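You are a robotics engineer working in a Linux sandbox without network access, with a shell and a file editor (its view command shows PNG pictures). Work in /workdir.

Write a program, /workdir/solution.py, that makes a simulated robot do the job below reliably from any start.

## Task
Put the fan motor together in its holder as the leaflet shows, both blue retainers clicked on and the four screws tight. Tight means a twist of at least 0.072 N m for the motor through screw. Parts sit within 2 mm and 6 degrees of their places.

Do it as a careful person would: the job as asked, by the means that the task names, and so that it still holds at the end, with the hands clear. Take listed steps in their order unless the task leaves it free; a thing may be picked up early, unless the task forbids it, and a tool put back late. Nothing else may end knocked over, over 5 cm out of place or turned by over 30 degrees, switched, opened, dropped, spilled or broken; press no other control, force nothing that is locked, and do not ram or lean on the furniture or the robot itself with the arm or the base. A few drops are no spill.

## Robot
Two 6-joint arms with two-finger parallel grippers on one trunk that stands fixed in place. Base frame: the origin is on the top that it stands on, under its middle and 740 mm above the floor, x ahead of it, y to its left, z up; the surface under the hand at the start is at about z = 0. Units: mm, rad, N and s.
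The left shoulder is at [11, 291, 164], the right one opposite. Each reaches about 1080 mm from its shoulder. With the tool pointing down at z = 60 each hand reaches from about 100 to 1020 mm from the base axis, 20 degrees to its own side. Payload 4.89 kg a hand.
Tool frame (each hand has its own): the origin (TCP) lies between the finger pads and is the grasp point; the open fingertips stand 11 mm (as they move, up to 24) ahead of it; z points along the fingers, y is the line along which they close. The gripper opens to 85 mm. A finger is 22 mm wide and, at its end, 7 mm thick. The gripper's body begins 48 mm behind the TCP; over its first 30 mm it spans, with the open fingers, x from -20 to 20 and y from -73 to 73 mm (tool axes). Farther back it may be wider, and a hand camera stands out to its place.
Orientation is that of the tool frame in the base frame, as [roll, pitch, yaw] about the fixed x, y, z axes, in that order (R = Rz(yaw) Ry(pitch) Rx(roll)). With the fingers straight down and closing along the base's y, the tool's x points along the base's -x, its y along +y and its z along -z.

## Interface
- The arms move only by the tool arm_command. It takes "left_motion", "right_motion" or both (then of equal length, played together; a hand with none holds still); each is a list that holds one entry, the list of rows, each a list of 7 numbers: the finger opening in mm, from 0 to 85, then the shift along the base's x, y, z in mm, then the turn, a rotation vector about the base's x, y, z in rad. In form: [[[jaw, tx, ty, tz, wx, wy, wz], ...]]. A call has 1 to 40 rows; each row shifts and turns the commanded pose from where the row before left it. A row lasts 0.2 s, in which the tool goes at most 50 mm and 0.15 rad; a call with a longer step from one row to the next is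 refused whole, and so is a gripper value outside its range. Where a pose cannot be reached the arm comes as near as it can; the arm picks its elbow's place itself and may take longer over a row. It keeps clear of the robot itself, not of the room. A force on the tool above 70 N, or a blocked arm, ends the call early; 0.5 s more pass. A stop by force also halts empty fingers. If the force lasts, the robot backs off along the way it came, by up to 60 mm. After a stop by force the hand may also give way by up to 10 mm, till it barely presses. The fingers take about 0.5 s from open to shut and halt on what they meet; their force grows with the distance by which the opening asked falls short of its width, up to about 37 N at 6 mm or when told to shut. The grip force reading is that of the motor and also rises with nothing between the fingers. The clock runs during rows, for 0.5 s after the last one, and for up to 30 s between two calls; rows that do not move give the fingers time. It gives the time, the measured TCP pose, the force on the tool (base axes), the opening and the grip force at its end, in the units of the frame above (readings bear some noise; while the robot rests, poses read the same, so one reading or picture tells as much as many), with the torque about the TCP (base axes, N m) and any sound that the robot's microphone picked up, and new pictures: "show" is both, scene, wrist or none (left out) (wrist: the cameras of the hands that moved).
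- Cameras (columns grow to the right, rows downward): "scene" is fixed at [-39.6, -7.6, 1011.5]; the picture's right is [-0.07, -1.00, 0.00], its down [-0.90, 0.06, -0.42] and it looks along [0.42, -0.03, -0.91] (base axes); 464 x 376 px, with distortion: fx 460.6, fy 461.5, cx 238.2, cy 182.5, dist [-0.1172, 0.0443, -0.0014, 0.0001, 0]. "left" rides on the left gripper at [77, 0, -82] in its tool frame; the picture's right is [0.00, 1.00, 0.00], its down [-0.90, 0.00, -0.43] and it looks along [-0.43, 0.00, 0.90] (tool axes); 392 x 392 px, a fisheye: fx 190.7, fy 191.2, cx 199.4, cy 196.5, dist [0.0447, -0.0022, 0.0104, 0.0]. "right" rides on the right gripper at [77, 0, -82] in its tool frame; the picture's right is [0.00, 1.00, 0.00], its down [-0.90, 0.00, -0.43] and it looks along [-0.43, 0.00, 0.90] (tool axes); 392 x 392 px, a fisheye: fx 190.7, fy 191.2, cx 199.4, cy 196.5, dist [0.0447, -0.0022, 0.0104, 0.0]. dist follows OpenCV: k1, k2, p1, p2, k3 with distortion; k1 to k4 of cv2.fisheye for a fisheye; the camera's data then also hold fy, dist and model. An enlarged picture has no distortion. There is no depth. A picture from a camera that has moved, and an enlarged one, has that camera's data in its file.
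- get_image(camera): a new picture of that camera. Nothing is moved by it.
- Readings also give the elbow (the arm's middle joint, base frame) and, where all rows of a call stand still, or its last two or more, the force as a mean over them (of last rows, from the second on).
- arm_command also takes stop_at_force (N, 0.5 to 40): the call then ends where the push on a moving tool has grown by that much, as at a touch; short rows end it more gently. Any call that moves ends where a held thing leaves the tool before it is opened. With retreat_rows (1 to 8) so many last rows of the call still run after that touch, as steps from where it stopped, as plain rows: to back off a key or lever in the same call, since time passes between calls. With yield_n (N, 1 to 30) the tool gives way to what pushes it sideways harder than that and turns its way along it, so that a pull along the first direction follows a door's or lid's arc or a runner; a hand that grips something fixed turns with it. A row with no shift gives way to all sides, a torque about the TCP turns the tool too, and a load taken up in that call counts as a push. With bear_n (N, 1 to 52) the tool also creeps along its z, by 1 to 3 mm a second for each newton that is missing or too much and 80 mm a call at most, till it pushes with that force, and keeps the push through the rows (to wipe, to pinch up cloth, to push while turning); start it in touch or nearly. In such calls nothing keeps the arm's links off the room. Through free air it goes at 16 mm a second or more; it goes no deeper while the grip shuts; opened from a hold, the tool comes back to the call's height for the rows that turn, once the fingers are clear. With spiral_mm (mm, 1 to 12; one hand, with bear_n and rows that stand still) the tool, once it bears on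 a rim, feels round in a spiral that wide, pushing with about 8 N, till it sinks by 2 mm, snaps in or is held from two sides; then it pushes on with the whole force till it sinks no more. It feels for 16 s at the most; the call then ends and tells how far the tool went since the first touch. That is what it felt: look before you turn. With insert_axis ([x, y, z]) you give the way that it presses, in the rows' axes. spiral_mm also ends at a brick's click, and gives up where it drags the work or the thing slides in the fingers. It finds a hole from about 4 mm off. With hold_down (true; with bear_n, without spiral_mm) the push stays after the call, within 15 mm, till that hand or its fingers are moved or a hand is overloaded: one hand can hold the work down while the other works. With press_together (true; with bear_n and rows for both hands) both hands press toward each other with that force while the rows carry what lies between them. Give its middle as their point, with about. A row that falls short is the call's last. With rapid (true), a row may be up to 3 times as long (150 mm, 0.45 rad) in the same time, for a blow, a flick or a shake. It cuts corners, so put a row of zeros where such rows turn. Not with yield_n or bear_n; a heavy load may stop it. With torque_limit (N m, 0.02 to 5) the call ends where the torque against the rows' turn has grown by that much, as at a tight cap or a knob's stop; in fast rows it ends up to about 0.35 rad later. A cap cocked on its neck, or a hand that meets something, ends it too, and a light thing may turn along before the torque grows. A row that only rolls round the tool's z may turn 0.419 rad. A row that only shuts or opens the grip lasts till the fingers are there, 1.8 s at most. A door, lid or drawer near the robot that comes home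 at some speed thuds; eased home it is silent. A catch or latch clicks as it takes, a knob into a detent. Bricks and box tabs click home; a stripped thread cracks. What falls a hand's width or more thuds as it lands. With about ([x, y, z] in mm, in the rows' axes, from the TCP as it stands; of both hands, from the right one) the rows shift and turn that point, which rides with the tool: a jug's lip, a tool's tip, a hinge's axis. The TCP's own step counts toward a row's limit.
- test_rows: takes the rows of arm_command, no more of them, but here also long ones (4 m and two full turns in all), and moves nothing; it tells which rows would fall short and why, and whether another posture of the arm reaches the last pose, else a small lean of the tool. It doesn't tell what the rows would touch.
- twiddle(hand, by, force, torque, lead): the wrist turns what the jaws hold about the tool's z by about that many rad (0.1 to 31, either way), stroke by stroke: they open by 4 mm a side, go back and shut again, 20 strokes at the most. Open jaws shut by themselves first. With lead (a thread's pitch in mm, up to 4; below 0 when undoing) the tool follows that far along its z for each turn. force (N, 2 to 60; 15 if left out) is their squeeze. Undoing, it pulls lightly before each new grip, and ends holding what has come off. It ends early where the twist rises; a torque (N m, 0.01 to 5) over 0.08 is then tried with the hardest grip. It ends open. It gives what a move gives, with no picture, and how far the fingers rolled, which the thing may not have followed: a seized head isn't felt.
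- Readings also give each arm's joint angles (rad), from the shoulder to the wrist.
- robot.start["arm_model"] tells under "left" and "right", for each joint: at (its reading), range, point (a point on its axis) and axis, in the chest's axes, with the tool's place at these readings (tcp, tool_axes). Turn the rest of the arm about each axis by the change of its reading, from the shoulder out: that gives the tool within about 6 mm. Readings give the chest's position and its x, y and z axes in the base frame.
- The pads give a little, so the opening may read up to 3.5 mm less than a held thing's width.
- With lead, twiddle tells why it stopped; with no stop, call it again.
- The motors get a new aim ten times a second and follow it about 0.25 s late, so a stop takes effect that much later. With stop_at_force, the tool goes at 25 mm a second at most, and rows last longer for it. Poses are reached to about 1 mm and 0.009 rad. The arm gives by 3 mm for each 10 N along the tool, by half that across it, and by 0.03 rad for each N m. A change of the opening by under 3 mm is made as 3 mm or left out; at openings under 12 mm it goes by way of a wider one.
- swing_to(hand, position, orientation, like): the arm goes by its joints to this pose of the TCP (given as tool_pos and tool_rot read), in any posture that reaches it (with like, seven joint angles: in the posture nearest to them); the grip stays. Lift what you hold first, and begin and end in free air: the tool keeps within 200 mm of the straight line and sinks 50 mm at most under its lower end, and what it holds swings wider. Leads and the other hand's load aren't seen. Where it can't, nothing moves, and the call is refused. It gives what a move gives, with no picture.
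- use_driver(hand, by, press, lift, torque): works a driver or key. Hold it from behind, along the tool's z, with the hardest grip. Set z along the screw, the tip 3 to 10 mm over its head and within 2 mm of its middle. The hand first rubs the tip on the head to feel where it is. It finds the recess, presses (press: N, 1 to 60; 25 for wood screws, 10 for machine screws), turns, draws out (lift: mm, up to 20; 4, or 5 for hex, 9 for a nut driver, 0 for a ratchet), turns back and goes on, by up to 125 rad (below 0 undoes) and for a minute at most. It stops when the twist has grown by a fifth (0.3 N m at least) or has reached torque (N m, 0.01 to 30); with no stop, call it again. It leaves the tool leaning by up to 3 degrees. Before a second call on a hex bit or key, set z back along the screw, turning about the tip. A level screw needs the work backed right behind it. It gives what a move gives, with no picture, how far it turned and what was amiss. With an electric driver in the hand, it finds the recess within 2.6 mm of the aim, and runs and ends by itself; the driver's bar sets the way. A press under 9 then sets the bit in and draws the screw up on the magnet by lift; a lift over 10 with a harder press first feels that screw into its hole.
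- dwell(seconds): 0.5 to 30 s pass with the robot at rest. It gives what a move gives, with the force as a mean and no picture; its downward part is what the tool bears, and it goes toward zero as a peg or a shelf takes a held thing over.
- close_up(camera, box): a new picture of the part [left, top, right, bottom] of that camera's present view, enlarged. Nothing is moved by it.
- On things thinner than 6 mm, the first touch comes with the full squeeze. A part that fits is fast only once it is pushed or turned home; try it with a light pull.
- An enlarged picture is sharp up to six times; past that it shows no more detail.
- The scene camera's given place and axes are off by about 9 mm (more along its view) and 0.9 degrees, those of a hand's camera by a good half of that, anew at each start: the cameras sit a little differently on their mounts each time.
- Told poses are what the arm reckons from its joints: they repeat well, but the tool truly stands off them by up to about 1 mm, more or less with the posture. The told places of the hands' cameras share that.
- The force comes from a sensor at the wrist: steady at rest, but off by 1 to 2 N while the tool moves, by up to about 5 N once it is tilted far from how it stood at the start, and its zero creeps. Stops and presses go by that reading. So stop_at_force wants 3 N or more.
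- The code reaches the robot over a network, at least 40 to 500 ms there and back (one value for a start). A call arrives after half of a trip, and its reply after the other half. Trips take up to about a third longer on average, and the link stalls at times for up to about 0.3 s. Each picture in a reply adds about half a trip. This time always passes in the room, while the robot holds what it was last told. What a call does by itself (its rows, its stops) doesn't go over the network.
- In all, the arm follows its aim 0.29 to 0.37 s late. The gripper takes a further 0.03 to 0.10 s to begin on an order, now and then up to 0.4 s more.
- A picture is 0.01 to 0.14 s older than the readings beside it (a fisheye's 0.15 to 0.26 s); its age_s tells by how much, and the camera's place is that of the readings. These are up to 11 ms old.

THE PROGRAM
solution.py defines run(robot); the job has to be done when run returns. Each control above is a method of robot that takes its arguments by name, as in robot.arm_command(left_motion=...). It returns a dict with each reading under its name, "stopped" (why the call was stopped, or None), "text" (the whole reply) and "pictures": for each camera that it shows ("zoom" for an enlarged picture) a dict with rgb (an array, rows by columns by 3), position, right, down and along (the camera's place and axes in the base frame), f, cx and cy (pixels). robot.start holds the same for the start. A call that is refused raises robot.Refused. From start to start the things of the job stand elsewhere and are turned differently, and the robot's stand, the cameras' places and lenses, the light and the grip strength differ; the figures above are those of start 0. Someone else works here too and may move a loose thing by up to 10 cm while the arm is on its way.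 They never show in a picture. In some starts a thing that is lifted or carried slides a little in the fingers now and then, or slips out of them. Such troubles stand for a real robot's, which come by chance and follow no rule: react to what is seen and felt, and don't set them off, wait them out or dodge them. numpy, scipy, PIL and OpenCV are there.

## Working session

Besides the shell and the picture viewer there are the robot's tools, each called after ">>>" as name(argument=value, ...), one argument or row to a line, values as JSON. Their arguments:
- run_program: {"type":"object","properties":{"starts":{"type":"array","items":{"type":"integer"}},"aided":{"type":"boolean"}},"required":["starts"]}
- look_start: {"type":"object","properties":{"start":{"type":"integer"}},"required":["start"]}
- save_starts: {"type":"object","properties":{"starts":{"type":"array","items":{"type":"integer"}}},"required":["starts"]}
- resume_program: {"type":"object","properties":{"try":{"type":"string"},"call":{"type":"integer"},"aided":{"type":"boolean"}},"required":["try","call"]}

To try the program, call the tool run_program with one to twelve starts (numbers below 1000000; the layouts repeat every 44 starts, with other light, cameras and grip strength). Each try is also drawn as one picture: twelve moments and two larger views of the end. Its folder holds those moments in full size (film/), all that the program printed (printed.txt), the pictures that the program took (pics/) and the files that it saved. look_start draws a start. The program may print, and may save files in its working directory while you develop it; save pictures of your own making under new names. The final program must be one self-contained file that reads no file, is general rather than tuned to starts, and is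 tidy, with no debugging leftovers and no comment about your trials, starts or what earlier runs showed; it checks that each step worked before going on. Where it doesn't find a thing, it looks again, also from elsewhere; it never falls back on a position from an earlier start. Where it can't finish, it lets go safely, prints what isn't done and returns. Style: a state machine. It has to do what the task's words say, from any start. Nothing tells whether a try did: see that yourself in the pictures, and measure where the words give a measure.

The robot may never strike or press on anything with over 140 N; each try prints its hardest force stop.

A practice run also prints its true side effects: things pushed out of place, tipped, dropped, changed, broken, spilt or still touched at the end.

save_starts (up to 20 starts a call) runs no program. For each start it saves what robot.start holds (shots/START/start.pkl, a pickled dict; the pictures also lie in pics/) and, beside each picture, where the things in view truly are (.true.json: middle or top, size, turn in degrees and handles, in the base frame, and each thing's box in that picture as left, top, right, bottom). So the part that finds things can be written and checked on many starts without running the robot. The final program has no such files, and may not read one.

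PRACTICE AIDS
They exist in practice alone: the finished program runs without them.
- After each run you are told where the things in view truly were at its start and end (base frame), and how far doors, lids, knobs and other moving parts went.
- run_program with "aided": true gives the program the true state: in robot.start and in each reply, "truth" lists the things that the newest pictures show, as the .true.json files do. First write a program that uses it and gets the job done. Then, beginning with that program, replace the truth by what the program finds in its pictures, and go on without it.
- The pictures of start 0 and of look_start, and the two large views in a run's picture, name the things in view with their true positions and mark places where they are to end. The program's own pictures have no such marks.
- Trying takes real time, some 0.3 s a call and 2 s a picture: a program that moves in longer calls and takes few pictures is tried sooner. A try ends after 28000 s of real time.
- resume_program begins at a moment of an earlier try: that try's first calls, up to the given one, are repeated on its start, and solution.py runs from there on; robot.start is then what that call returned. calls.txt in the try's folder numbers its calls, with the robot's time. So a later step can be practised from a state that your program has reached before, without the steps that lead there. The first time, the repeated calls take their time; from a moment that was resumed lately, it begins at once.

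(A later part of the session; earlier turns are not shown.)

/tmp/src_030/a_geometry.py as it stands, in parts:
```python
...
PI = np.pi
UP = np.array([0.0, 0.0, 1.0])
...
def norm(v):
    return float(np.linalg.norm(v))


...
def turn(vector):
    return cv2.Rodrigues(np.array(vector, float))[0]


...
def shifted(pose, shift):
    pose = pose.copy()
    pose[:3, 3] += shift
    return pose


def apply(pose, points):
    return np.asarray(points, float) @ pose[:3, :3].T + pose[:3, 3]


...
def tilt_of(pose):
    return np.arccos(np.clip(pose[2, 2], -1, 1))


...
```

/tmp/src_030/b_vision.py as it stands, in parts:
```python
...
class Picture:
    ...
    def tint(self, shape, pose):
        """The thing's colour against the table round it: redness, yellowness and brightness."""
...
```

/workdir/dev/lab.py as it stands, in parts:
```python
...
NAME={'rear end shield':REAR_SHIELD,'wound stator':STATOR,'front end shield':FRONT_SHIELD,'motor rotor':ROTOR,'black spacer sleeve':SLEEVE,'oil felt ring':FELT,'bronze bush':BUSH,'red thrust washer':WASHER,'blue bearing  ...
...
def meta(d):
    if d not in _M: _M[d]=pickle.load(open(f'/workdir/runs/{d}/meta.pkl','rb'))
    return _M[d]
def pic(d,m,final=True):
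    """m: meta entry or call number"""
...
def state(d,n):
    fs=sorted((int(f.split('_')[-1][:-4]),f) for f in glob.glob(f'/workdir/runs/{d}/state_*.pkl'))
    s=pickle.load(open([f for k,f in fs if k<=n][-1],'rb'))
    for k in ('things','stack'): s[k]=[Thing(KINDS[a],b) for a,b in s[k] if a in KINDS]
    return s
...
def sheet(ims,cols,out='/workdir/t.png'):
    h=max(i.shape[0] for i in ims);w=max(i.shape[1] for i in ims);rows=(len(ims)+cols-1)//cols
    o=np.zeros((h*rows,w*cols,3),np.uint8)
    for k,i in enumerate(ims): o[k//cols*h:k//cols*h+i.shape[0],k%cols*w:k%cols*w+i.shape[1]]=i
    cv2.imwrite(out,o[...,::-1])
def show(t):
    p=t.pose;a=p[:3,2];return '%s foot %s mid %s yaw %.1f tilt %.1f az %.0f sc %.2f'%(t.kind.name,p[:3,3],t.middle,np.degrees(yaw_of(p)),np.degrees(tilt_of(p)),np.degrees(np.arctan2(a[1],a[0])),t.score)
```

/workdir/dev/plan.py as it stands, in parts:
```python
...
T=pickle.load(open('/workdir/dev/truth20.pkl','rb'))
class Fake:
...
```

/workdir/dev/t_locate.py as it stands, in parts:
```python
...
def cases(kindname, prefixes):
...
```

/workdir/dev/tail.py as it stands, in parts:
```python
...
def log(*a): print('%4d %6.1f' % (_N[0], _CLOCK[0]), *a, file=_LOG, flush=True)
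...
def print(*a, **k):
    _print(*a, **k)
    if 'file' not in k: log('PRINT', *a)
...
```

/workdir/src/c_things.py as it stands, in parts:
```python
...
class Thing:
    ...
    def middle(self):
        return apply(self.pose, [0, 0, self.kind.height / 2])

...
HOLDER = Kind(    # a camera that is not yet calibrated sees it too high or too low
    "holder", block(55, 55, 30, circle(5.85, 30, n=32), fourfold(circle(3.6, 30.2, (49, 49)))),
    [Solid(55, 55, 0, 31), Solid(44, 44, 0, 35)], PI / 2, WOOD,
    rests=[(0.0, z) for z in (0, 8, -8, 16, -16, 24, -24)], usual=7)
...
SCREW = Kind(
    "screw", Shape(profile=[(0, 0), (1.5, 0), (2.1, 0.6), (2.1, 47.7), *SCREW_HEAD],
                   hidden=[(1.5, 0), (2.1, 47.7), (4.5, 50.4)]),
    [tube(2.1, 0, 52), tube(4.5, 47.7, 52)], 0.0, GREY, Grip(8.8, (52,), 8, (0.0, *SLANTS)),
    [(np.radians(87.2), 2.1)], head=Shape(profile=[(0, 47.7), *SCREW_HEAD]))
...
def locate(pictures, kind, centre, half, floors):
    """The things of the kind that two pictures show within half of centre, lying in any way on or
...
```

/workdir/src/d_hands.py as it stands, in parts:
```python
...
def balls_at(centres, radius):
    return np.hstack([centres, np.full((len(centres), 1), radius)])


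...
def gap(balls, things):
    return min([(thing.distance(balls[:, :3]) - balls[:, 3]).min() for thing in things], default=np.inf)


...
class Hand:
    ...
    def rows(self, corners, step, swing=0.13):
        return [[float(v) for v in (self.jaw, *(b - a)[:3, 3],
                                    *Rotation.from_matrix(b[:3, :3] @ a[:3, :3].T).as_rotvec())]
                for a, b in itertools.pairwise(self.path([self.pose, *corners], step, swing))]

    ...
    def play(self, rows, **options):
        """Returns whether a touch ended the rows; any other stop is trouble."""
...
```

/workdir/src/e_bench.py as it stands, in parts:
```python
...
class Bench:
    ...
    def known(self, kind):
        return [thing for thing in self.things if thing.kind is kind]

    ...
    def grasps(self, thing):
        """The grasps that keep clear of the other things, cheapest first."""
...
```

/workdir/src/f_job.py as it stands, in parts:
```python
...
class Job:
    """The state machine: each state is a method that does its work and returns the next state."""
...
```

```bash
cd /workdir && W=165 ./lg 031_start65 1428 1671 | grep -v "STATE\|locate" | head -50; echo; W=185 ./lg 031_start67 150 330 | grep -v "locate\|measure" | head -70
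```

```text
1429 2301.6 load right in tool [ 0.5  -0.08 68.09] screw foot [ 410.   -149.76   37.41] mid [ 410.17 -149.68   63.41] yaw 0.1 tilt 0.4 sc 0.58 | TRUE [410.0, -150.0,
1430 2301.6 INJECT drop of screw at row 13
1431 2307.4 INJECT dropped near [394.07 -99.33  87.01]
1431 2307.4 PRINT place: the screw slipped out of the right hand (injected)
1438 2317.8   measure screw 0.21 tint [ 0.01 -0.03  0.19]
1438 2317.8 sighted screw foot [346.72  48.71  57.02] mid [346.71  48.73  83.02] yaw 0.2 tilt 0.1 sc 0.21 miss [ 1.92 -1.49  0.02] | TRUE [296.0, 50.0, 83.0] yaw -62
1446 2335.1 seek screw [320.11  74.91  80.  ] -> None | TRUE [296.0, 50.0, 83.0] yaw -62.0 tilt 0 z [57.0, 109.0] d=[24.11 24.91 -3.  ]
1446 2335.1 PRINT confirm: the screw does not sit in its place
1451 2352.1 grasp right [ 409.34 -120.45   72.49] [0.09 0.  ] held [ 0.    0.   68.49] 
1452 2352.1   measure screw 0.40 tint [ 0.04  0.03 -0.23]
1452 2352.1 examined screw foot [ 403.05 -118.32    4.  ] mid [ 403.05 -118.32   30.  ] yaw 0.1 tilt 0.0 sc 1.00 | TRUE [401.0, -114.0, 58.0] yaw -25.0 tilt 2 z [32.
1454 2357.3 grasp right [ 403.05 -118.32   72.49] [60.09  0.  ] held [ 0.    0.   68.49] 
1455 2357.3   measure screw 0.18 tint [ 0.13  0.2  -0.28]
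1455 2357.3 PRINT pick: the screw is no longer where it was seen
1458 2362.8 grasp right [409.29 -90.45  72.49] [60.09  0.  ] held [ 0.    0.   68.49] 
1459 2362.8   measure screw 0.23 tint [ 0.31  0.4  -0.31]
1459 2362.8 PRINT pick: the screw is no longer where it was seen
1496 2410.5 seek screw [380.18 105.64   3.37] -> None | TRUE [295.0, 99.0, 83.0] yaw -133.0 tilt 0 z [57.0, 109.0] d=[ 85.18   6.64 -79.63]
1502 2419.1 seek screw [572.88 261.3    3.37] -> None | TRUE [295.0, 99.0, 83.0] yaw -133.0 tilt 0 z [57.0, 109.0] d=[277.88 162.3  -79.63]
1508 2426.7 seek screw [542.94 283.89   3.37] -> None | TRUE [295.0, 99.0, 83.0] yaw -133.0 tilt 0 z [57.0, 109.0] d=[247.94 184.89 -79.63]
1548 2468.1 seek screw [ 387.21 -135.62    3.37] -> screw foot [ 387.29 -110.02    2.14] mid [ 386.82 -135.98    3.39] yaw -91.0 tilt 87.2 sc 0.60 | TRUE [387.0, -13
1548 2468.1 found screw foot [ 387.29 -110.02    2.14] mid [ 386.82 -135.98    3.39] yaw -91.0 tilt 87.2 sc 0.60
1548 2468.1 PRINT nudge: neither hand can get at the screw
1585 2532.9 seek screw [321.88 132.36   3.37] -> None | TRUE [295.0, 99.0, 83.0] yaw -133.0 tilt 0 z [57.0, 109.0] d=[ 26.88  33.36 -79.63]
1593 2547.0 seek screw [ 323.41 -217.44    3.37] -> None | TRUE [387.0, -135.0, 3.0] yaw 10.0 tilt 87 z [-4.0, 10.0] d=[-63.59 -82.44   0.37]
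1599 2554.0 seek screw [ 392.78 -136.96    3.37] -> screw foot [ 387.39 -110.04    2.16] mid [ 386.88 -136.01    3.39] yaw -91.1 tilt 87.3 sc 0.56 | TRUE [387.0, -13
1599 2554.0 found screw foot [ 387.39 -110.04    2.16] mid [ 386.88 -136.01    3.39] yaw -91.1 tilt 87.3 sc 0.56
1599 2554.0 PRINT nudge: neither hand can get at the screw
1634 2613.4 seek screw [ 385.2  -136.37    3.37] -> screw foot [ 387.79 -109.85    2.14] mid [ 387.36 -135.81    3.4 ] yaw -90.9 tilt 87.2 sc 0.59 | TRUE [387.0, -13
1634 2613.4 found screw foot [ 387.79 -109.85    2.14] mid [ 387.36 -135.81    3.4 ] yaw -90.9 tilt 87.2 sc 0.59
1634 2613.4 PRINT nudge: neither hand can get at the screw
1669 2672.4 seek screw [ 392.13 -137.15    3.36] -> screw foot [ 387.57 -109.86    2.21] mid [ 387.14 -135.83    3.41] yaw -90.9 tilt 87.4 sc 0.51 | TRUE [387.0, -13
1669 2672.4 found screw foot [ 387.57 -109.86    2.21] mid [ 387.14 -135.83    3.41] yaw -90.9 tilt 87.4 sc 0.51
1671 2678.3 END done 13 cpu 274

 153  299.1 load right in tool [ 0.23  0.33 29.9 ] felt ring foot [242.43 -40.38  54.5 ] mid [242.44 -40.37  59.5 ] yaw 45.1 tilt 0.2 sc 0.86 | TRUE [243.0, -41.0, 60.0] yaw -174.0 tilt
 153  299.1 == STATE PLACE 2 felt ring cpu 36
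 154  299.1 INJECT drop of felt ring at row 14
 155  304.9 INJECT dropped near [318.96  25.4   79.  ]
 155  304.9 PRINT place: the felt ring slipped out of the right hand (injected)
 155  304.9 == STATE RECOVER 2 felt ring cpu 36
 156  306.3 == STATE CONFIRM 2 felt ring cpu 36
 162  314.3 sighted felt ring foot [316.96  24.88  40.29] mid [316.95  24.85  45.29] yaw 0.3 tilt 0.4 sc 0.28 miss [-2.07 -0.44  0.29] | TRUE [319.0, 29.0, 53.0] yaw 151.0 tilt 43 z [38
 170  331.0 seek felt ring [319.63  24.9   30.  ] -> felt ring foot [319.33  25.38  48.94] mid [318.57  28.68  52.61] yaw 104.0 tilt 42.7 sc 0.74 | TRUE [319.0, 29.0, 53.0] yaw 151.0 ti
 170  331.0 PRINT confirm: the felt ring does not sit in its place
 170  331.0 == STATE RECOVER 2 felt ring cpu 46
 171  340.8 == STATE FIND 2 felt ring cpu 46
 171  340.8 == STATE PICK 2 felt ring cpu 46
 173  349.2 grasp left [ 227.81 -212.45   30.37] [-30.   0.] held [ 0.    0.   30.37] 
 174  349.2 examined felt ring foot [ 228.37 -212.57    0.  ] mid [ 228.37 -212.57    5.  ] yaw 0.0 tilt 0.0 sc 0.85 | TRUE [229.0, -213.0, 5.0] yaw -25.0 tilt 0 z [0.0, 10.0] d=[-0.63 
 176  353.4 grasp left [ 228.37 -212.57   30.37] [-30.   0.] held [ 0.    0.   30.37] 
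 181  361.6 load left in tool [-0.37  0.25 30.89] felt ring foot [ 228.3  -212.26   53.61] mid [ 228.31 -212.28   58.61] yaw -30.0 tilt 0.2 sc 0.83 | TRUE [229.0, -213.0, 59.0] yaw -25.
 181  361.6 == STATE PLACE 2 felt ring cpu 50
 184  366.4 load left in tool [-0.8  -0.29 30.87] felt ring foot [320.01  24.1   79.24] mid [319.99  24.14  84.24] yaw 0.3 tilt 0.5 sc 0.85 | TRUE [320.0, 24.0, 84.0] yaw 6.0 tilt 1 z [
 188  374.4 lowered foot [318.43  26.09  38.83] home [319.01  25.29  40.  ]
 190  377.3 == STATE CONFIRM 2 felt ring cpu 50
 196  385.2 sighted felt ring foot [317.59  27.2   39.61] mid [317.57  27.21  44.61] yaw 0.3 tilt 0.2 sc 0.28 miss [-1.45  1.92 -0.39] | TRUE [320.0, 28.0, 52.0] yaw 157.0 tilt 50 z [37
 202  393.9 seek felt ring [319.63  24.9   30.  ] -> felt ring foot [322.81  24.2   59.73] mid [324.6   22.22  63.96] yaw -50.5 tilt 32.3 sc 0.61 | TRUE [325.0, 22.0, 64.0] yaw 10.0 til
 202  393.9 PRINT confirm: the felt ring does not sit in its place
 202  393.9 == STATE RECOVER 2 felt ring cpu 59
 203  403.4 == STATE FIND 2 felt ring cpu 59
 203  403.4 == STATE PICK 2 felt ring cpu 59
 207  417.0 grasp right [333.67  12.17  85.41] [-47.91 -32.25] held [-0.    0.   30.37] 
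 211  420.3 examined felt ring foot [322.79  24.47  59.65] mid [324.58  22.54  63.9 ] yaw -42.7 tilt 31.8 sc 0.61 | TRUE [325.0, 22.0, 64.0] yaw 10.0 tilt 32 z [51.0, 77.0] d=[-0.42  0.
 213  424.1 grasp right [333.68  12.76  85.47] [-47.05 -31.77] held [ 0.    0.   30.37] 
 218  431.7 load right in tool [ 0.35  0.08 30.75] felt ring foot [322.53  24.22  99.78] mid [324.33  22.29 104.03] yaw -47.2 tilt 31.9 sc 0.83 | TRUE [324.0, 22.0, 104.0] yaw 10.0 tilt
 218  431.7 == STATE PLACE 2 felt ring cpu 61
 221  436.6 load right in tool [ 0.29  0.15 30.78] felt ring foot [320.05  26.09  79.12] mid [320.01  26.09  84.12] yaw -89.4 tilt 0.5 sc 0.80 | TRUE [320.0, 26.0, 84.0] yaw -37.0 tilt 
 227  447.2 lowered foot [318.7   25.36  38.92] home [319.01  25.29  40.  ]
 229  450.1 == STATE CONFIRM 2 felt ring cpu 61
 235  458.0 sighted felt ring foot [318.53  26.76  40.9 ] mid [318.5   26.75  45.9 ] yaw 0.3 tilt 0.4 sc 0.41 miss [-0.51  1.46  0.9 ] | TRUE [319.0, 27.0, 52.0] yaw 160.0 tilt 49 z [37
 243  474.5 seek felt ring [319.63  24.9   30.  ] -> felt ring foot [318.23  16.55  55.91] mid [318.25  12.17  58.31] yaw -90.5 tilt 61.3 sc 0.71 | TRUE [319.0, 12.0, 57.0] yaw -16.0 ti
 243  474.5 PRINT confirm: the felt ring does not sit in its place
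 243  474.5 == STATE RECOVER 2 felt ring cpu 69
 244  482.9 == STATE FIND 2 felt ring cpu 69
 244  482.9 == STATE PICK 2 felt ring cpu 69
 246  490.6 grasp left [315.88  40.44  78.29] [-77.11  42.69] held [ 8.55  0.   32.05] 
 250  493.9 examined felt ring foot [318.36  23.15  48.72] mid [318.42  27.    51.92] yaw 92.7 tilt 50.2 sc 0.74 | TRUE [319.0, 27.0, 52.0] yaw 160.0 tilt 49 z [37.0, 67.0] d=[-0.58 -0.
 252  499.0 grasp left [318.49  32.17  75.43] [-90.85   5.21] held [-6.55  0.   27.42] INDIRECT
 253  499.0 examined felt ring foot [318.78  23.24  48.68] mid [318.84  27.05  51.92] yaw 92.6 tilt 49.6 sc 0.74 | TRUE [319.0, 27.0, 52.0] yaw 160.0 tilt 49 z [37.0, 67.0] d=[-0.16  0.
 255  502.5 grasp left [318.92  32.02  75.48] [-90.86   4.56] held [-6.62  0.   27.42] INDIRECT
 260  510.2   follow 0.36 [-5.83  0.08 27.33]
 260  510.2 load left in tool [-6.45  0.   27.33] felt ring foot [318.46  23.31  87.69] mid [318.51  27.12  90.92] yaw -91.5 tilt 49.6 sc 1.00 | TRUE [319.0, 28.0, 91.0] yaw 164.0 tilt 
 260  510.2 PRINT pick: the felt ring is not where the fingers took it
 260  510.2 == STATE RECOVER 2 felt ring cpu 73
 261  511.6 == STATE PUT_ASIDE 2 felt ring cpu 73
 268  538.8 == STATE PICK 2 felt ring cpu 82
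 270  544.8 grasp left [320.   160.    30.37] [45.  0.] held [ 0.    0.   30.37] 
 271  544.8 examined felt ring foot [321.02 159.72   0.  ] mid [321.02 159.72   5.  ] yaw 45.0 tilt 0.0 sc 1.00 | TRUE [322.0, 160.0, 5.0] yaw -75.0 tilt 0 z [0.0, 10.0] d=[-0.98 -0.28 
 273  548.5 grasp left [321.02 159.72  30.37] [45.  0.] held [ 0.    0.   30.37] 
 278  556.8 load left in tool [ 0.44  0.2  30.64] felt ring foot [320.64 159.95  53.46] mid [320.63 159.93  58.46] yaw 44.8 tilt 0.3 sc 0.85 | TRUE [321.0, 160.0, 59.0] yaw -75.0 tilt 0
 278  556.8 == STATE PLACE 2 felt ring cpu 85
 281  561.0 load left in tool [ 0.27  0.29 30.59] felt ring foot [319.04  24.93  86.61] mid [319.04  24.94  91.61] yaw 90.3 tilt 0.1 sc 0.80 | TRUE [320.0, 25.0, 92.0] yaw -30.0 tilt 0 
 319  613.5 lowered foot [319.79  24.09  41.11] home [319.01  25.29  40.  ]
 321  616.5 == STATE CONFIRM 2 felt ring cpu 85
 328  630.1 sighted felt ring foot [321.36  23.73  39.34] mid [321.39  23.75  44.34] yaw 0.3 tilt 0.4 sc 0.29 miss [ 2.37 -1.55 -0.66] | TRUE [320.0, 25.0, 52.0] yaw -30.0 tilt 56 z [38
```

```bash
cd /workdir && W=200 ./lg 031_start69 278 310 a | grep -v "  test" | head -24; echo; W=200 ./lg 031_start71 660 790 | grep -v "measure\|STATE" | head -40; ls runs/031_start71/film runs/031_start69/film
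```

```text
 278  487.1    . arm l 6 {'stop_at_force': 5} [480.4  98.9  55.8] [-87.  -0.] F [-0.2  0.1  1.1] w 74.5 g 0.1   
 279  488.2    . arm l 2  [482.   97.9  55.4] [-87.  -0.] F [-0.3  0.   0.3] w 74.5 g 0.0   
 280  491.8    . arm l 14 {'stop_at_force': 4} [482.   98.3  36. ] [-87.  -0.] F [-0.3 -0.5  0.7] w 74.5 g 0.1   
 281  493.2    . arm l 2  [481.7  98.3  36.1] [-87.  -0.] F [-0.5 -0.8  0.3] w 61.9 g 36.8   
 282  495.1    . arm l 6  [481.7  98.3  85.1] [-87.  -0.] F [ 0.1 -0.6 -4.7] w 61.9 g 36.1   
 282  495.1   nominal [ 0.02  0.   36.1 ]
 283  495.1 load left in tool [ 0.45  0.01 36.07] stator foot [481.1   98.58  49.03] mid [481.09  98.53  70.03] yaw 2.7 tilt 0.1 sc 0.91 | TRUE [481.0, 98.0, 70.0] yaw 93.0 tilt 0 z [49.0, 91.0] d=[0.
 283  495.1 == STATE PLACE 5 stator cpu 47
 284  495.1 INJECT drop of stator at row 12
 285  500.6    . arm l 18  [320.8 -74.7 134.2] [-89.   0.] F [ 0.3 -0.2  0.5] w 0.0 g 28.3   
 285  500.6 INJECT dropped near [320.22 -74.57  98.13]
 285  500.6 PRINT place: the stator slipped out of the left hand (injected)
 285  500.6 == STATE RECOVER 5 stator cpu 47
 286  501.8    . arm l 2  [320.8 -74.7 134.3] [-89.   0.] F [ 0.5 -0.1  0.5] w 0.0 g 28.7   
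 286  501.8 == STATE CONFIRM 5 stator cpu 47
 288  504.4    . arm l 8  [320.8 -74.8 136. ] [-89.   0.] F [ 0.4 -0.2  0.3] w 0.0 g 28.7   
 291  509.6    . arm l 20  [320.9 -74.8 135.6] [ 0. -0.] F [-0.2 -0.1  0.6] w 0.0 g 28.3   
 292  509.6   measure stator 0.17 tint [-0.   -0.   -0.32]
 292  509.6 sighted stator foot [318.16 -75.57  47.86] mid [318.29 -75.55  68.86] yaw 0.5 tilt 0.4 sc 0.17 miss [-1.67 -0.67 -1.14] | TRUE [357.0, -38.0, 60.0] yaw 93.0 tilt 27 z [22.0, 99.0] d=[-38.7
 294  516.8    . arm l 30  [450.  260.7 560.9] [0. 0.] F [-0.2 -0.3  0. ] w 0.0 g 28.5   
 296  521.9    . arm r 21  [ 320.1 -125.7  274.2] [0. 0.] F [-0.7  0.  -0.5] w 0.0 g 27.7   
 299  525.1    . arm r 10  [320.4 -25.3 275.4] [-0.  0.] F [-0.7 -0.1 -0.2] w 0.0 g 28.1   
 300  525.1   locate stator ['0.25 t0 a0 [359. -35.  60.]']
 300  525.1 seek stator [319.91 -75.21  30.  ] -> None | TRUE [357.0, -38.0, 60.0] yaw 93.0 tilt 27 z [22.0, 99.0] d=[-37.09 -37.21 -30.  ]

 660 1241.7 grasp left [300.37 206.95  50.29] [-37.52   0.  ] held [ 0.    0.   50.29] 
 665 1249.8 load left in tool [ 0.33 -0.12 50.52] front end shield foot [300.17 206.55  33.98] mid [300.18 206.64  51.48] yaw 52.4 tilt 0.3 sc 0.85 | TRUE [300.0, 206.0, 52.0] yaw -38.0 tilt 0 z [34.0
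 668 1254.0 INJECT drop of front end shield at row 2
 669 1257.7 INJECT dropped near [307.44 115.14 189.28]
 669 1257.7 PRINT place: the front end shield slipped out of the left hand (injected)
 676 1268.0 sighted front end shield foot [320.13 -26.02  75.16] mid [320.11 -26.12  92.66] yaw -1.1 tilt 0.4 sc 0.17 miss [ 0.03 -1.62 -0.84] | TRUE [319.0, 199.0, 18.0] yaw -33.0 tilt 0 z [0.0, 35.0
 684 1283.7   locate front end shield ['0.42 t0 a0 [320. -25.  74.]', '0.41 t0 a0 [321. -25.  73.]', '0.40 t0 a0 [321. -25.  65.]']
 684 1283.7 seek front end shield [320.54 -24.81  80.  ] -> None | TRUE [319.0, 199.0, 18.0] yaw -33.0 tilt 0 z [0.0, 35.0] d=[   1.54 -223.81   62.  ]
 684 1283.7 PRINT confirm: the front end shield does not sit in its place
 713 1312.9 found front end shield foot [319.79 198.94   0.  ] mid [319.79 198.94  17.5 ] yaw 56.6 tilt 0.0 sc 0.82
 721 1333.2 sighted rotor foot [321.63 -24.86   7.74] mid [321.43 -24.57  85.74] yaw 0.0 tilt 0.3 sc 0.68 miss [ 1.35 -0.07 -0.26] | TRUE [321.0, -25.0, 86.0] yaw -101.0 tilt 0 z [8.0, 164.0] d=[ 0.43
 723 1338.9 grasp left [319.79 198.94  50.29] [56.57  0.  ] held [ 0.    0.   50.29] 
 724 1338.9 examined front end shield foot [319.69 199.32   0.  ] mid [319.69 199.32  17.5 ] yaw 56.7 tilt 0.0 sc 0.82 | TRUE [319.0, 199.0, 18.0] yaw -33.0 tilt 0 z [0.0, 35.0] d=[ 0.69  0.32 -0.5 ]
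 726 1342.3 grasp left [319.69 199.32  50.29] [56.66  0.  ] held [ 0.    0.   50.29] 
 731 1350.0 load left in tool [-0.19 -0.78 50.43] front end shield foot [319.57 199.4   33.68] mid [319.53 199.4   51.18] yaw 56.7 tilt 0.1 sc 0.83 | TRUE [319.0, 199.0, 51.0] yaw -33.0 tilt 0 z [34.0
 733 1353.4 PRINT place: the front end shield slipped out of the left hand
 741 1369.8 sighted front end shield foot [318.03 -25.56  75.53] mid [317.91 -25.48  93.03] yaw -0.4 tilt 0.5 sc 0.20 miss [-2.17 -0.98 -0.47] 
 749 1387.0   locate front end shield ['0.42 t0 a0 [321. -24.  72.]', '0.40 t0 a0 [321. -25.  65.]', '0.40 t0 a0 [321. -24.  72.]']
 749 1387.0 seek front end shield [320.54 -24.81  80.  ] -> None 
 749 1387.0 PRINT confirm: the front end shield does not sit in its place
 786 1433.1   locate front end shield ['0.30 t0 a0 [440. 126.  18.]', '0.29 t0 a0 [440. 126.  18.]']
 786 1433.1 seek front end shield [439.66 129.23  17.5 ] -> None 
runs/031_start69/film:
00_0s.png
01_52s.png
02_91s.png
03_182s.png
04_263s.png
05_406s.png
06_567s.png
07_834s.png
08_974s.png
09_1206s.png
10_1416s.png
11_1698s.png

runs/031_start71/film:
00_0s.png
01_49s.png
02_141s.png
03_237s.png
04_378s.png
05_578s.png
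06_891s.png
07_1115s.png
08_1378s.png
09_1694s.png
10_2321s.png
11_2696s.png
```

```bash
cd /workdir && cat > /tmp/v.py <<'EOF'
exec(open('/workdir/dev/lab.py').read())
ims=[]
def add(d,n,k=1):
    ms=[q for q in meta(d) if q['n']<=n][-k:]
    for m in ms:
        ims.append(cv2.resize(np.uint8(pic(d,m).rgb),(400,400),interpolation=cv2.INTER_AREA))
for d,pat,idx in (('031_start69','seek stator',[0]),('031_start71','seek front end',[0,1]),('031_start67','seek felt',[0])):
    ns=[int(l.split()[0]) for l in open(f'/workdir/runs/{d}/log.txt') if pat in l and int(l.split()[0])>140]
    for i in idx: add(d,ns[i],2)
sheet(ims,4)
EOF
python /tmp/v.py
```

```text
(no output)
```

View /workdir/t.png

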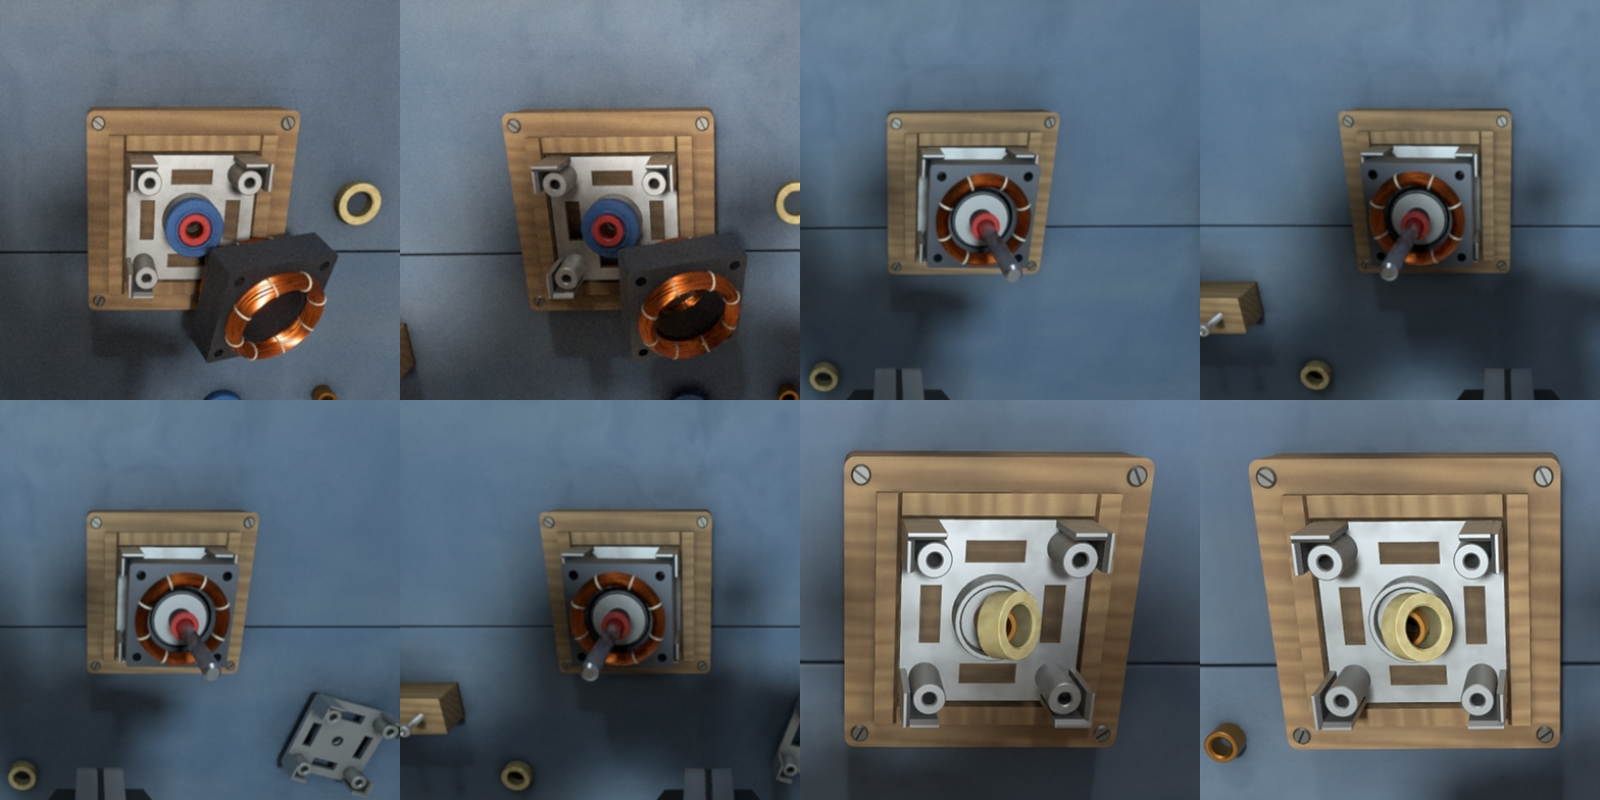

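```bash
cd /workdir && cat > /tmp/v.py <<'EOF'
exec(open('/workdir/dev/t_locate.py').read().split("if __name__")[0])
SCREW.rests=[(np.radians(87.2), 2.1),(0.0,0.0)]; SCREW.steady=2
for d,ms,old in list(cases('screw',['031']))[int(sys.argv[1])::2]:
    P=[pic(d,m) for m in ms]
    half=10 if ms[0]['who']=='examine' else ms[0]['radius']-SCREW.span-5
    floors=[0] if half<50 else np.arange(0,170,20)
    r=locate(P,SCREW,ms[0]['point'],half,floors)
    tr=[t for t in ms[1]['truth'] if NAME.get(t['name']) is SCREW]
    st=state(d,ms[1]['n']); obst=[t for t in st['things']+st['stack'] if t.kind is not SCREW]
    r=[t for t in r if t.score>0.4 and any(gap(balls_at(np.linspace(t.middle,p.eye,120),-.5),obst)>0 for p in P)][:1]
    for t in r:
        e=min([norm(t.middle-q['centre']) for q in tr],default=99)
        print('TRUE ' if e<5 else 'false',d[-2:],ms[1]['n'],ms[0]['who'][:2],'%.2f t%.0f'%(t.score,np.degrees(tilt_of(t.pose))),t.middle.round(),'e%.1f'%e,*[p.tint(SCREW.shape,t.pose) for p in P],flush=True)
EOF
export OMP_NUM_THREADS=1; (python /tmp/v.py 0 > /tmp/o1 2>&1 & python /tmp/v.py 1 > /tmp/o2 2>&1; wait); sort /tmp/o1 /tmp/o2 | cut -c1-150
```

```text
TRUE  64 1003 se 0.61 t0 [ 388. -134.   26.] e1.4 [0.12 0.13 0.18] [0.12 0.13 0.17]
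TRUE  64 784 se 0.63 t0 [ 388. -134.   26.] e1.4 [0.12 0.13 0.2 ] [0.13 0.13 0.15]
TRUE  65 1143 se 0.54 t87 [388.  -0.   3.] e0.6 [ 0.08  0.08 -0.08] [ 0.09  0.09 -0.05]
TRUE  65 1199 ex 0.58 t87 [388.  -0.   3.] e0.7 [ 0.11  0.1  -0.28] [ 0.12  0.1  -0.12]
TRUE  65 1548 se 0.60 t87 [ 387. -136.    3.] e1.1 [ 0.13  0.12 -0.21] [ 0.1  0.1 -0.1]
TRUE  65 1599 se 0.56 t87 [ 387. -136.    3.] e1.1 [ 0.12  0.12 -0.2 ] [ 0.1   0.1  -0.08]
TRUE  65 1634 se 0.59 t87 [ 387. -136.    3.] e1.0 [ 0.11  0.11 -0.27] [ 0.1   0.1  -0.04]
TRUE  65 1669 se 0.51 t87 [ 387. -136.    3.] e0.9 [ 0.11  0.12 -0.24] [ 0.1   0.09 -0.04]
TRUE  68 591 se 0.56 t87 [ 388. -159.    3.] e0.5 [0.09 0.1  0.03] [0.11 0.1  0.17]
TRUE  68 677 ex 0.61 t87 [ 388. -159.    3.] e0.6 [0.09 0.11 0.46] [0.11 0.1  0.4 ]
TRUE  68 697 ex 0.62 t87 [ 341. -199.    3.] e1.9 [ 0.14  0.13 -0.23] [0.13 0.14 0.2 ]
TRUE  68 761 se 0.50 t87 [ 360. -180.    3.] e1.2 [ 0.11  0.11 -0.11] [ 0.13  0.13 -0.3 ]
TRUE  68 776 se 0.41 t87 [ 347. -154.    3.] e0.6 [ 0.09  0.1  -0.11] [ 0.1   0.11 -0.2 ]
TRUE  68 836 se 0.51 t87 [ 348. -155.    3.] e1.8 [ 0.12  0.12 -0.06] [ 0.13  0.13 -0.17]
TRUE  68 842 ex 0.51 t87 [ 348. -155.    3.] e1.2 [ 0.11  0.12 -0.27] [ 0.11  0.11 -0.1 ]
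TRUE  68 861 ex 0.64 t87 [ 320. -160.    3.] e1.2 [ 0.15  0.15 -0.32] [ 0.13  0.14 -0.21]
TRUE  74 614 se 0.49 t87 [411. -61.   3.] e0.6 [ 0.09  0.09 -0.16] [ 0.09  0.09 -0.23]
TRUE  74 660 se 0.43 t87 [438. -65.   3.] e1.1 [ 0.06  0.05 -0.09] [ 0.06  0.05 -0.1 ]
TRUE  74 700 se 0.53 t87 [438. -65.   3.] e1.2 [ 0.06  0.06 -0.11] [ 0.08  0.07 -0.14]
TRUE  74 706 ex 0.55 t87 [439. -66.   3.] e0.5 [ 0.09  0.11 -0.1 ] [ 0.11  0.13 -0.2 ]
TRUE  74 721 ex 0.47 t87 [439. -66.   3.] e0.8 [ 0.1   0.11 -0.1 ] [ 0.11  0.12 -0.19]
false 64 631 se 0.48 t91 [284.  38.  92.] e18.0 [ 0.09  0.07 -0.34] [ 0.18  0.24 -0.52]
false 64 744 se 0.41 t91 [540. 244.  11.] e321.2 [ 0.02  0.02 -0.02] [ 0.05  0.02 -0.46]
false 65 1159 se 0.43 t87 [ 574. -162.    3.] e166.8 [ 0.09  0.13 -0.82] [ 0.05  0.07 -0.54]
false 65 1446 se 0.43 t90 [285.  88.  92.] e17.2 [ 0.05  0.03 -0.42] [ 0.18  0.23 -0.6 ]
false 65 1502 se 0.42 t87 [573. 263.   3.] e332.0 [ 0.09  0.03 -0.94] [ 0.08  0.   -1.01]
false 65 579 se 0.40 t83 [283.  63.  76.] e203.7 [ 0.18  0.23 -0.16] [0.17 0.21 0.09]
false 65 614 se 0.41 t87 [572. 263.   3.] e389.2 [ 0.1   0.02 -0.95] [ 0.07  0.01 -1.  ]
false 65 626 se 0.41 t92 [542. 287.   7.] e400.0 [0.03 0.01 0.06] [ 0.03  0.   -0.38]
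false 65 998 se 0.44 t91 [285.  64.  92.] e19.5 [ 0.13  0.16 -0.37] [ 0.02  0.02 -0.4 ]
false 68 535 se 0.41 t87 [530. 221.   3.] e405.8 [0.14 0.15 0.39] [0.14 0.12 0.08]
false 68 643 se 0.48 t92 [285. -13.  91.] e199.6 [ 0.07  0.05 -0.07] [ 0.18  0.22 -0.32]
false 72 1070 se 0.43 t87 [ 576. -203.    3.] e194.7 [ 0.08  0.1  -0.92] [ 0.06  0.06 -0.83]
false 72 1522 se 0.45 t87 [ 576. -203.    3.] e194.9 [ 0.08  0.09 -0.89] [ 0.06  0.07 -0.8 ]
false 72 568 se 0.41 t90 [302. -62.  99.] e139.8 [ 0.19  0.25 -0.73] [-0.11 -0.12 -0.24]
false 72 899 se 0.42 t91 [541. 249.   8.] e326.9 [ 0.07  0.03 -0.28] [ 0.06  0.02 -0.87]
false 75 577 se 0.49 t89 [286. -11.  95.] e18.4 [-0.09 -0.11 -0.09] [ 0.17  0.22 -0.39]
```

```bash
cd /workdir && cat > dev/restore.py <<'EOF'
exec(open('/workdir/dev/plan.py').read().split('def trial')[0])
def restore(d,n):
    f=Fake(0);job=Job(f);b=job.bench;s=state(d,n)
    for t in s['things']:
        if t.kind is HOLDER: b.add(t)
        else: b.things.append(t)
    b.stack=s['stack'];job.done=s['done']
    for h in b.hands.values(): h.play(h.rows([h.park],28))
    return f,job,b
EOF
cat > /tmp/v.py <<'EOF'
exec(open('/workdir/dev/restore.py').read())
f,job,b=restore('031_start65',1548)
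for t in b.things: print(show(t))
t=b.known(SCREW)[-1]; b.things.remove(t)
body=apply(t.pose,t.kind.points)
for length,heading in itertools.product((30,60,100),np.arange(16)*PI/8):
    ahead=turn(heading*UP).T[0]
    track=balls_at(np.vstack([body+way*ahead for way in range(20,length+21,10)]),0)
    g=gap(track,b.obstacles+b.room)
    if g>-1: print(length,np.degrees(heading),'%.1f'%g,[any(b.grasps(Thing(t.kind,shifted(t.pose,(length+m)*ahead)))) for m in (-6,10)])
EOF
OMP_NUM_THREADS=1 python /tmp/v.py; grep "PRINT\|found screw\|examined screw" runs/031_start72/log.txt | cut -c1-200 | head -20
```

```text
holder foot [320.11  74.91   0.  ] mid [320.11  74.91  17.5 ] yaw 0.2 tilt 0.0 az 0 sc 1.00
leaflet foot [522.09  46.62   0.  ] mid [615.01  46.12 132.7 ] yaw -0.3 tilt 35.0 az -0 sc 1.00
driver stand foot [ 420.52 -284.75    0.  ] mid [ 420.52 -284.75   35.  ] yaw 0.2 tilt 0.0 az 0 sc 1.00
driver foot [ 420.52 -284.75    6.  ] mid [ 420.52 -284.75  116.  ] yaw -89.8 tilt 0.0 az 0 sc 1.00
screw block foot [ 409.36 -135.45    0.  ] mid [ 409.36 -135.45   16.  ] yaw 0.1 tilt 0.0 az 0 sc 1.00
rotor stand foot [405.48 319.2    0.  ] mid [405.48 319.2   20.  ] yaw -0.1 tilt 0.0 az 0 sc 1.00
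batten foot [ 304.76 -210.61    0.  ] mid [ 304.76 -210.61    4.5 ] yaw 0.0 tilt 0.0 az 0 sc 1.00
retainer foot [269.67 -93.59   0.  ] mid [269.67 -93.59   5.5 ] yaw 0.0 tilt 0.0 az 0 sc 1.00
felt ring foot [ 493.45 -207.85    0.  ] mid [ 493.45 -207.85    5.  ] yaw 0.0 tilt 0.0 az 0 sc 1.00
bush foot [ 208.62 -212.82    0.  ] mid [ 208.62 -212.82    6.  ] yaw 0.0 tilt 0.0 az 0 sc 1.00
  63  103.2 found screw block foot [ 411.03 -235.91    0.  ] mid [ 411.03 -235.91   16.  ] yaw 0.1 tilt 0.0 sc 0.96
 142  285.9 PRINT place: the bush slipped out of the right hand (injected)
 155  302.7 PRINT confirm: the bush does not sit in its place
 546 1070.4 examined screw foot [ 411.07 -189.34    4.  ] mid [ 411.07 -189.34   30.  ] yaw 0.1 tilt 0.0 sc 1.00 | TRUE [410.0, -190.0, 30.0] yaw -90.0 tilt 0 z [4.0, 56.0] d=[1.07 0.66 0.  ]
 555 1087.6 PRINT place: the screw slipped out of the right hand (injected)
 568 1104.7 PRINT confirm: the screw does not sit in its place
 772 1374.7 examined screw foot [ 411.02 -249.33    4.  ] mid [ 411.02 -249.33   30.  ] yaw 0.1 tilt 0.0 sc 1.00 | TRUE [410.0, -250.0, 30.0] yaw -90.0 tilt 0 z [4.0, 56.0] d=[1.02 0.67 0.  ]
 775 1380.2 examined screw foot [ 410.29 -249.4     4.  ] mid [ 410.29 -249.4    30.  ] yaw 0.1 tilt 0.0 sc 1.00 | TRUE [410.0, -250.0, 30.0] yaw -90.0 tilt 0 z [4.0, 56.0] d=[0.29 0.6  0.  ]
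1002 1695.8 examined screw foot [ 411.   -219.45    4.  ] mid [ 411.   -219.45   30.  ] yaw 0.1 tilt 0.0 sc 1.00 | TRUE [410.0, -220.0, 30.0] yaw -90.0 tilt 0 z [4.0, 56.0] d=[1.   0.55 0.  ]
1229 2003.0 examined screw foot [ 411.01 -279.4     4.  ] mid [ 411.01 -279.4    30.  ] yaw 0.1 tilt 0.0 sc 1.00 | TRUE [394.0, -138.0, 26.0] yaw 164.0 tilt 0 z [0.0, 52.0] d=[  17.01 -141.4     4.  ]
1461 2323.1 PRINT find: no screw is to be seen
1465 2332.1 PRINT pick: the screw is no longer where it was seen
1469 2338.6 PRINT pick: the screw is no longer where it was seen
1473 2344.4 PRINT pick: the screw is no longer where it was seen
1477 2350.0 PRINT pick: the screw is no longer where it was seen
1522 2409.8 found screw foot [ 550.39 -201.83    2.03] mid [ 576.34 -202.94    3.33] yaw -2.4 tilt 87.1 sc 0.45
1522 2409.8 PRINT nudge: neither hand can get at the screw
1719 2676.6 PRINT find: no screw is to be seen
1723 2684.4 PRINT pick: the screw is no longer where it was seen
1727 2690.6 PRINT pick: the screw is no longer where it was seenTraceback (most recent call last):
  File "/tmp/v.py", line 4, in <module>
    t=b.known(SCREW)[-1]; b.things.remove(t)
      ~~~~~~~~~~~~~~^^^^
IndexError: list index out of range
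```

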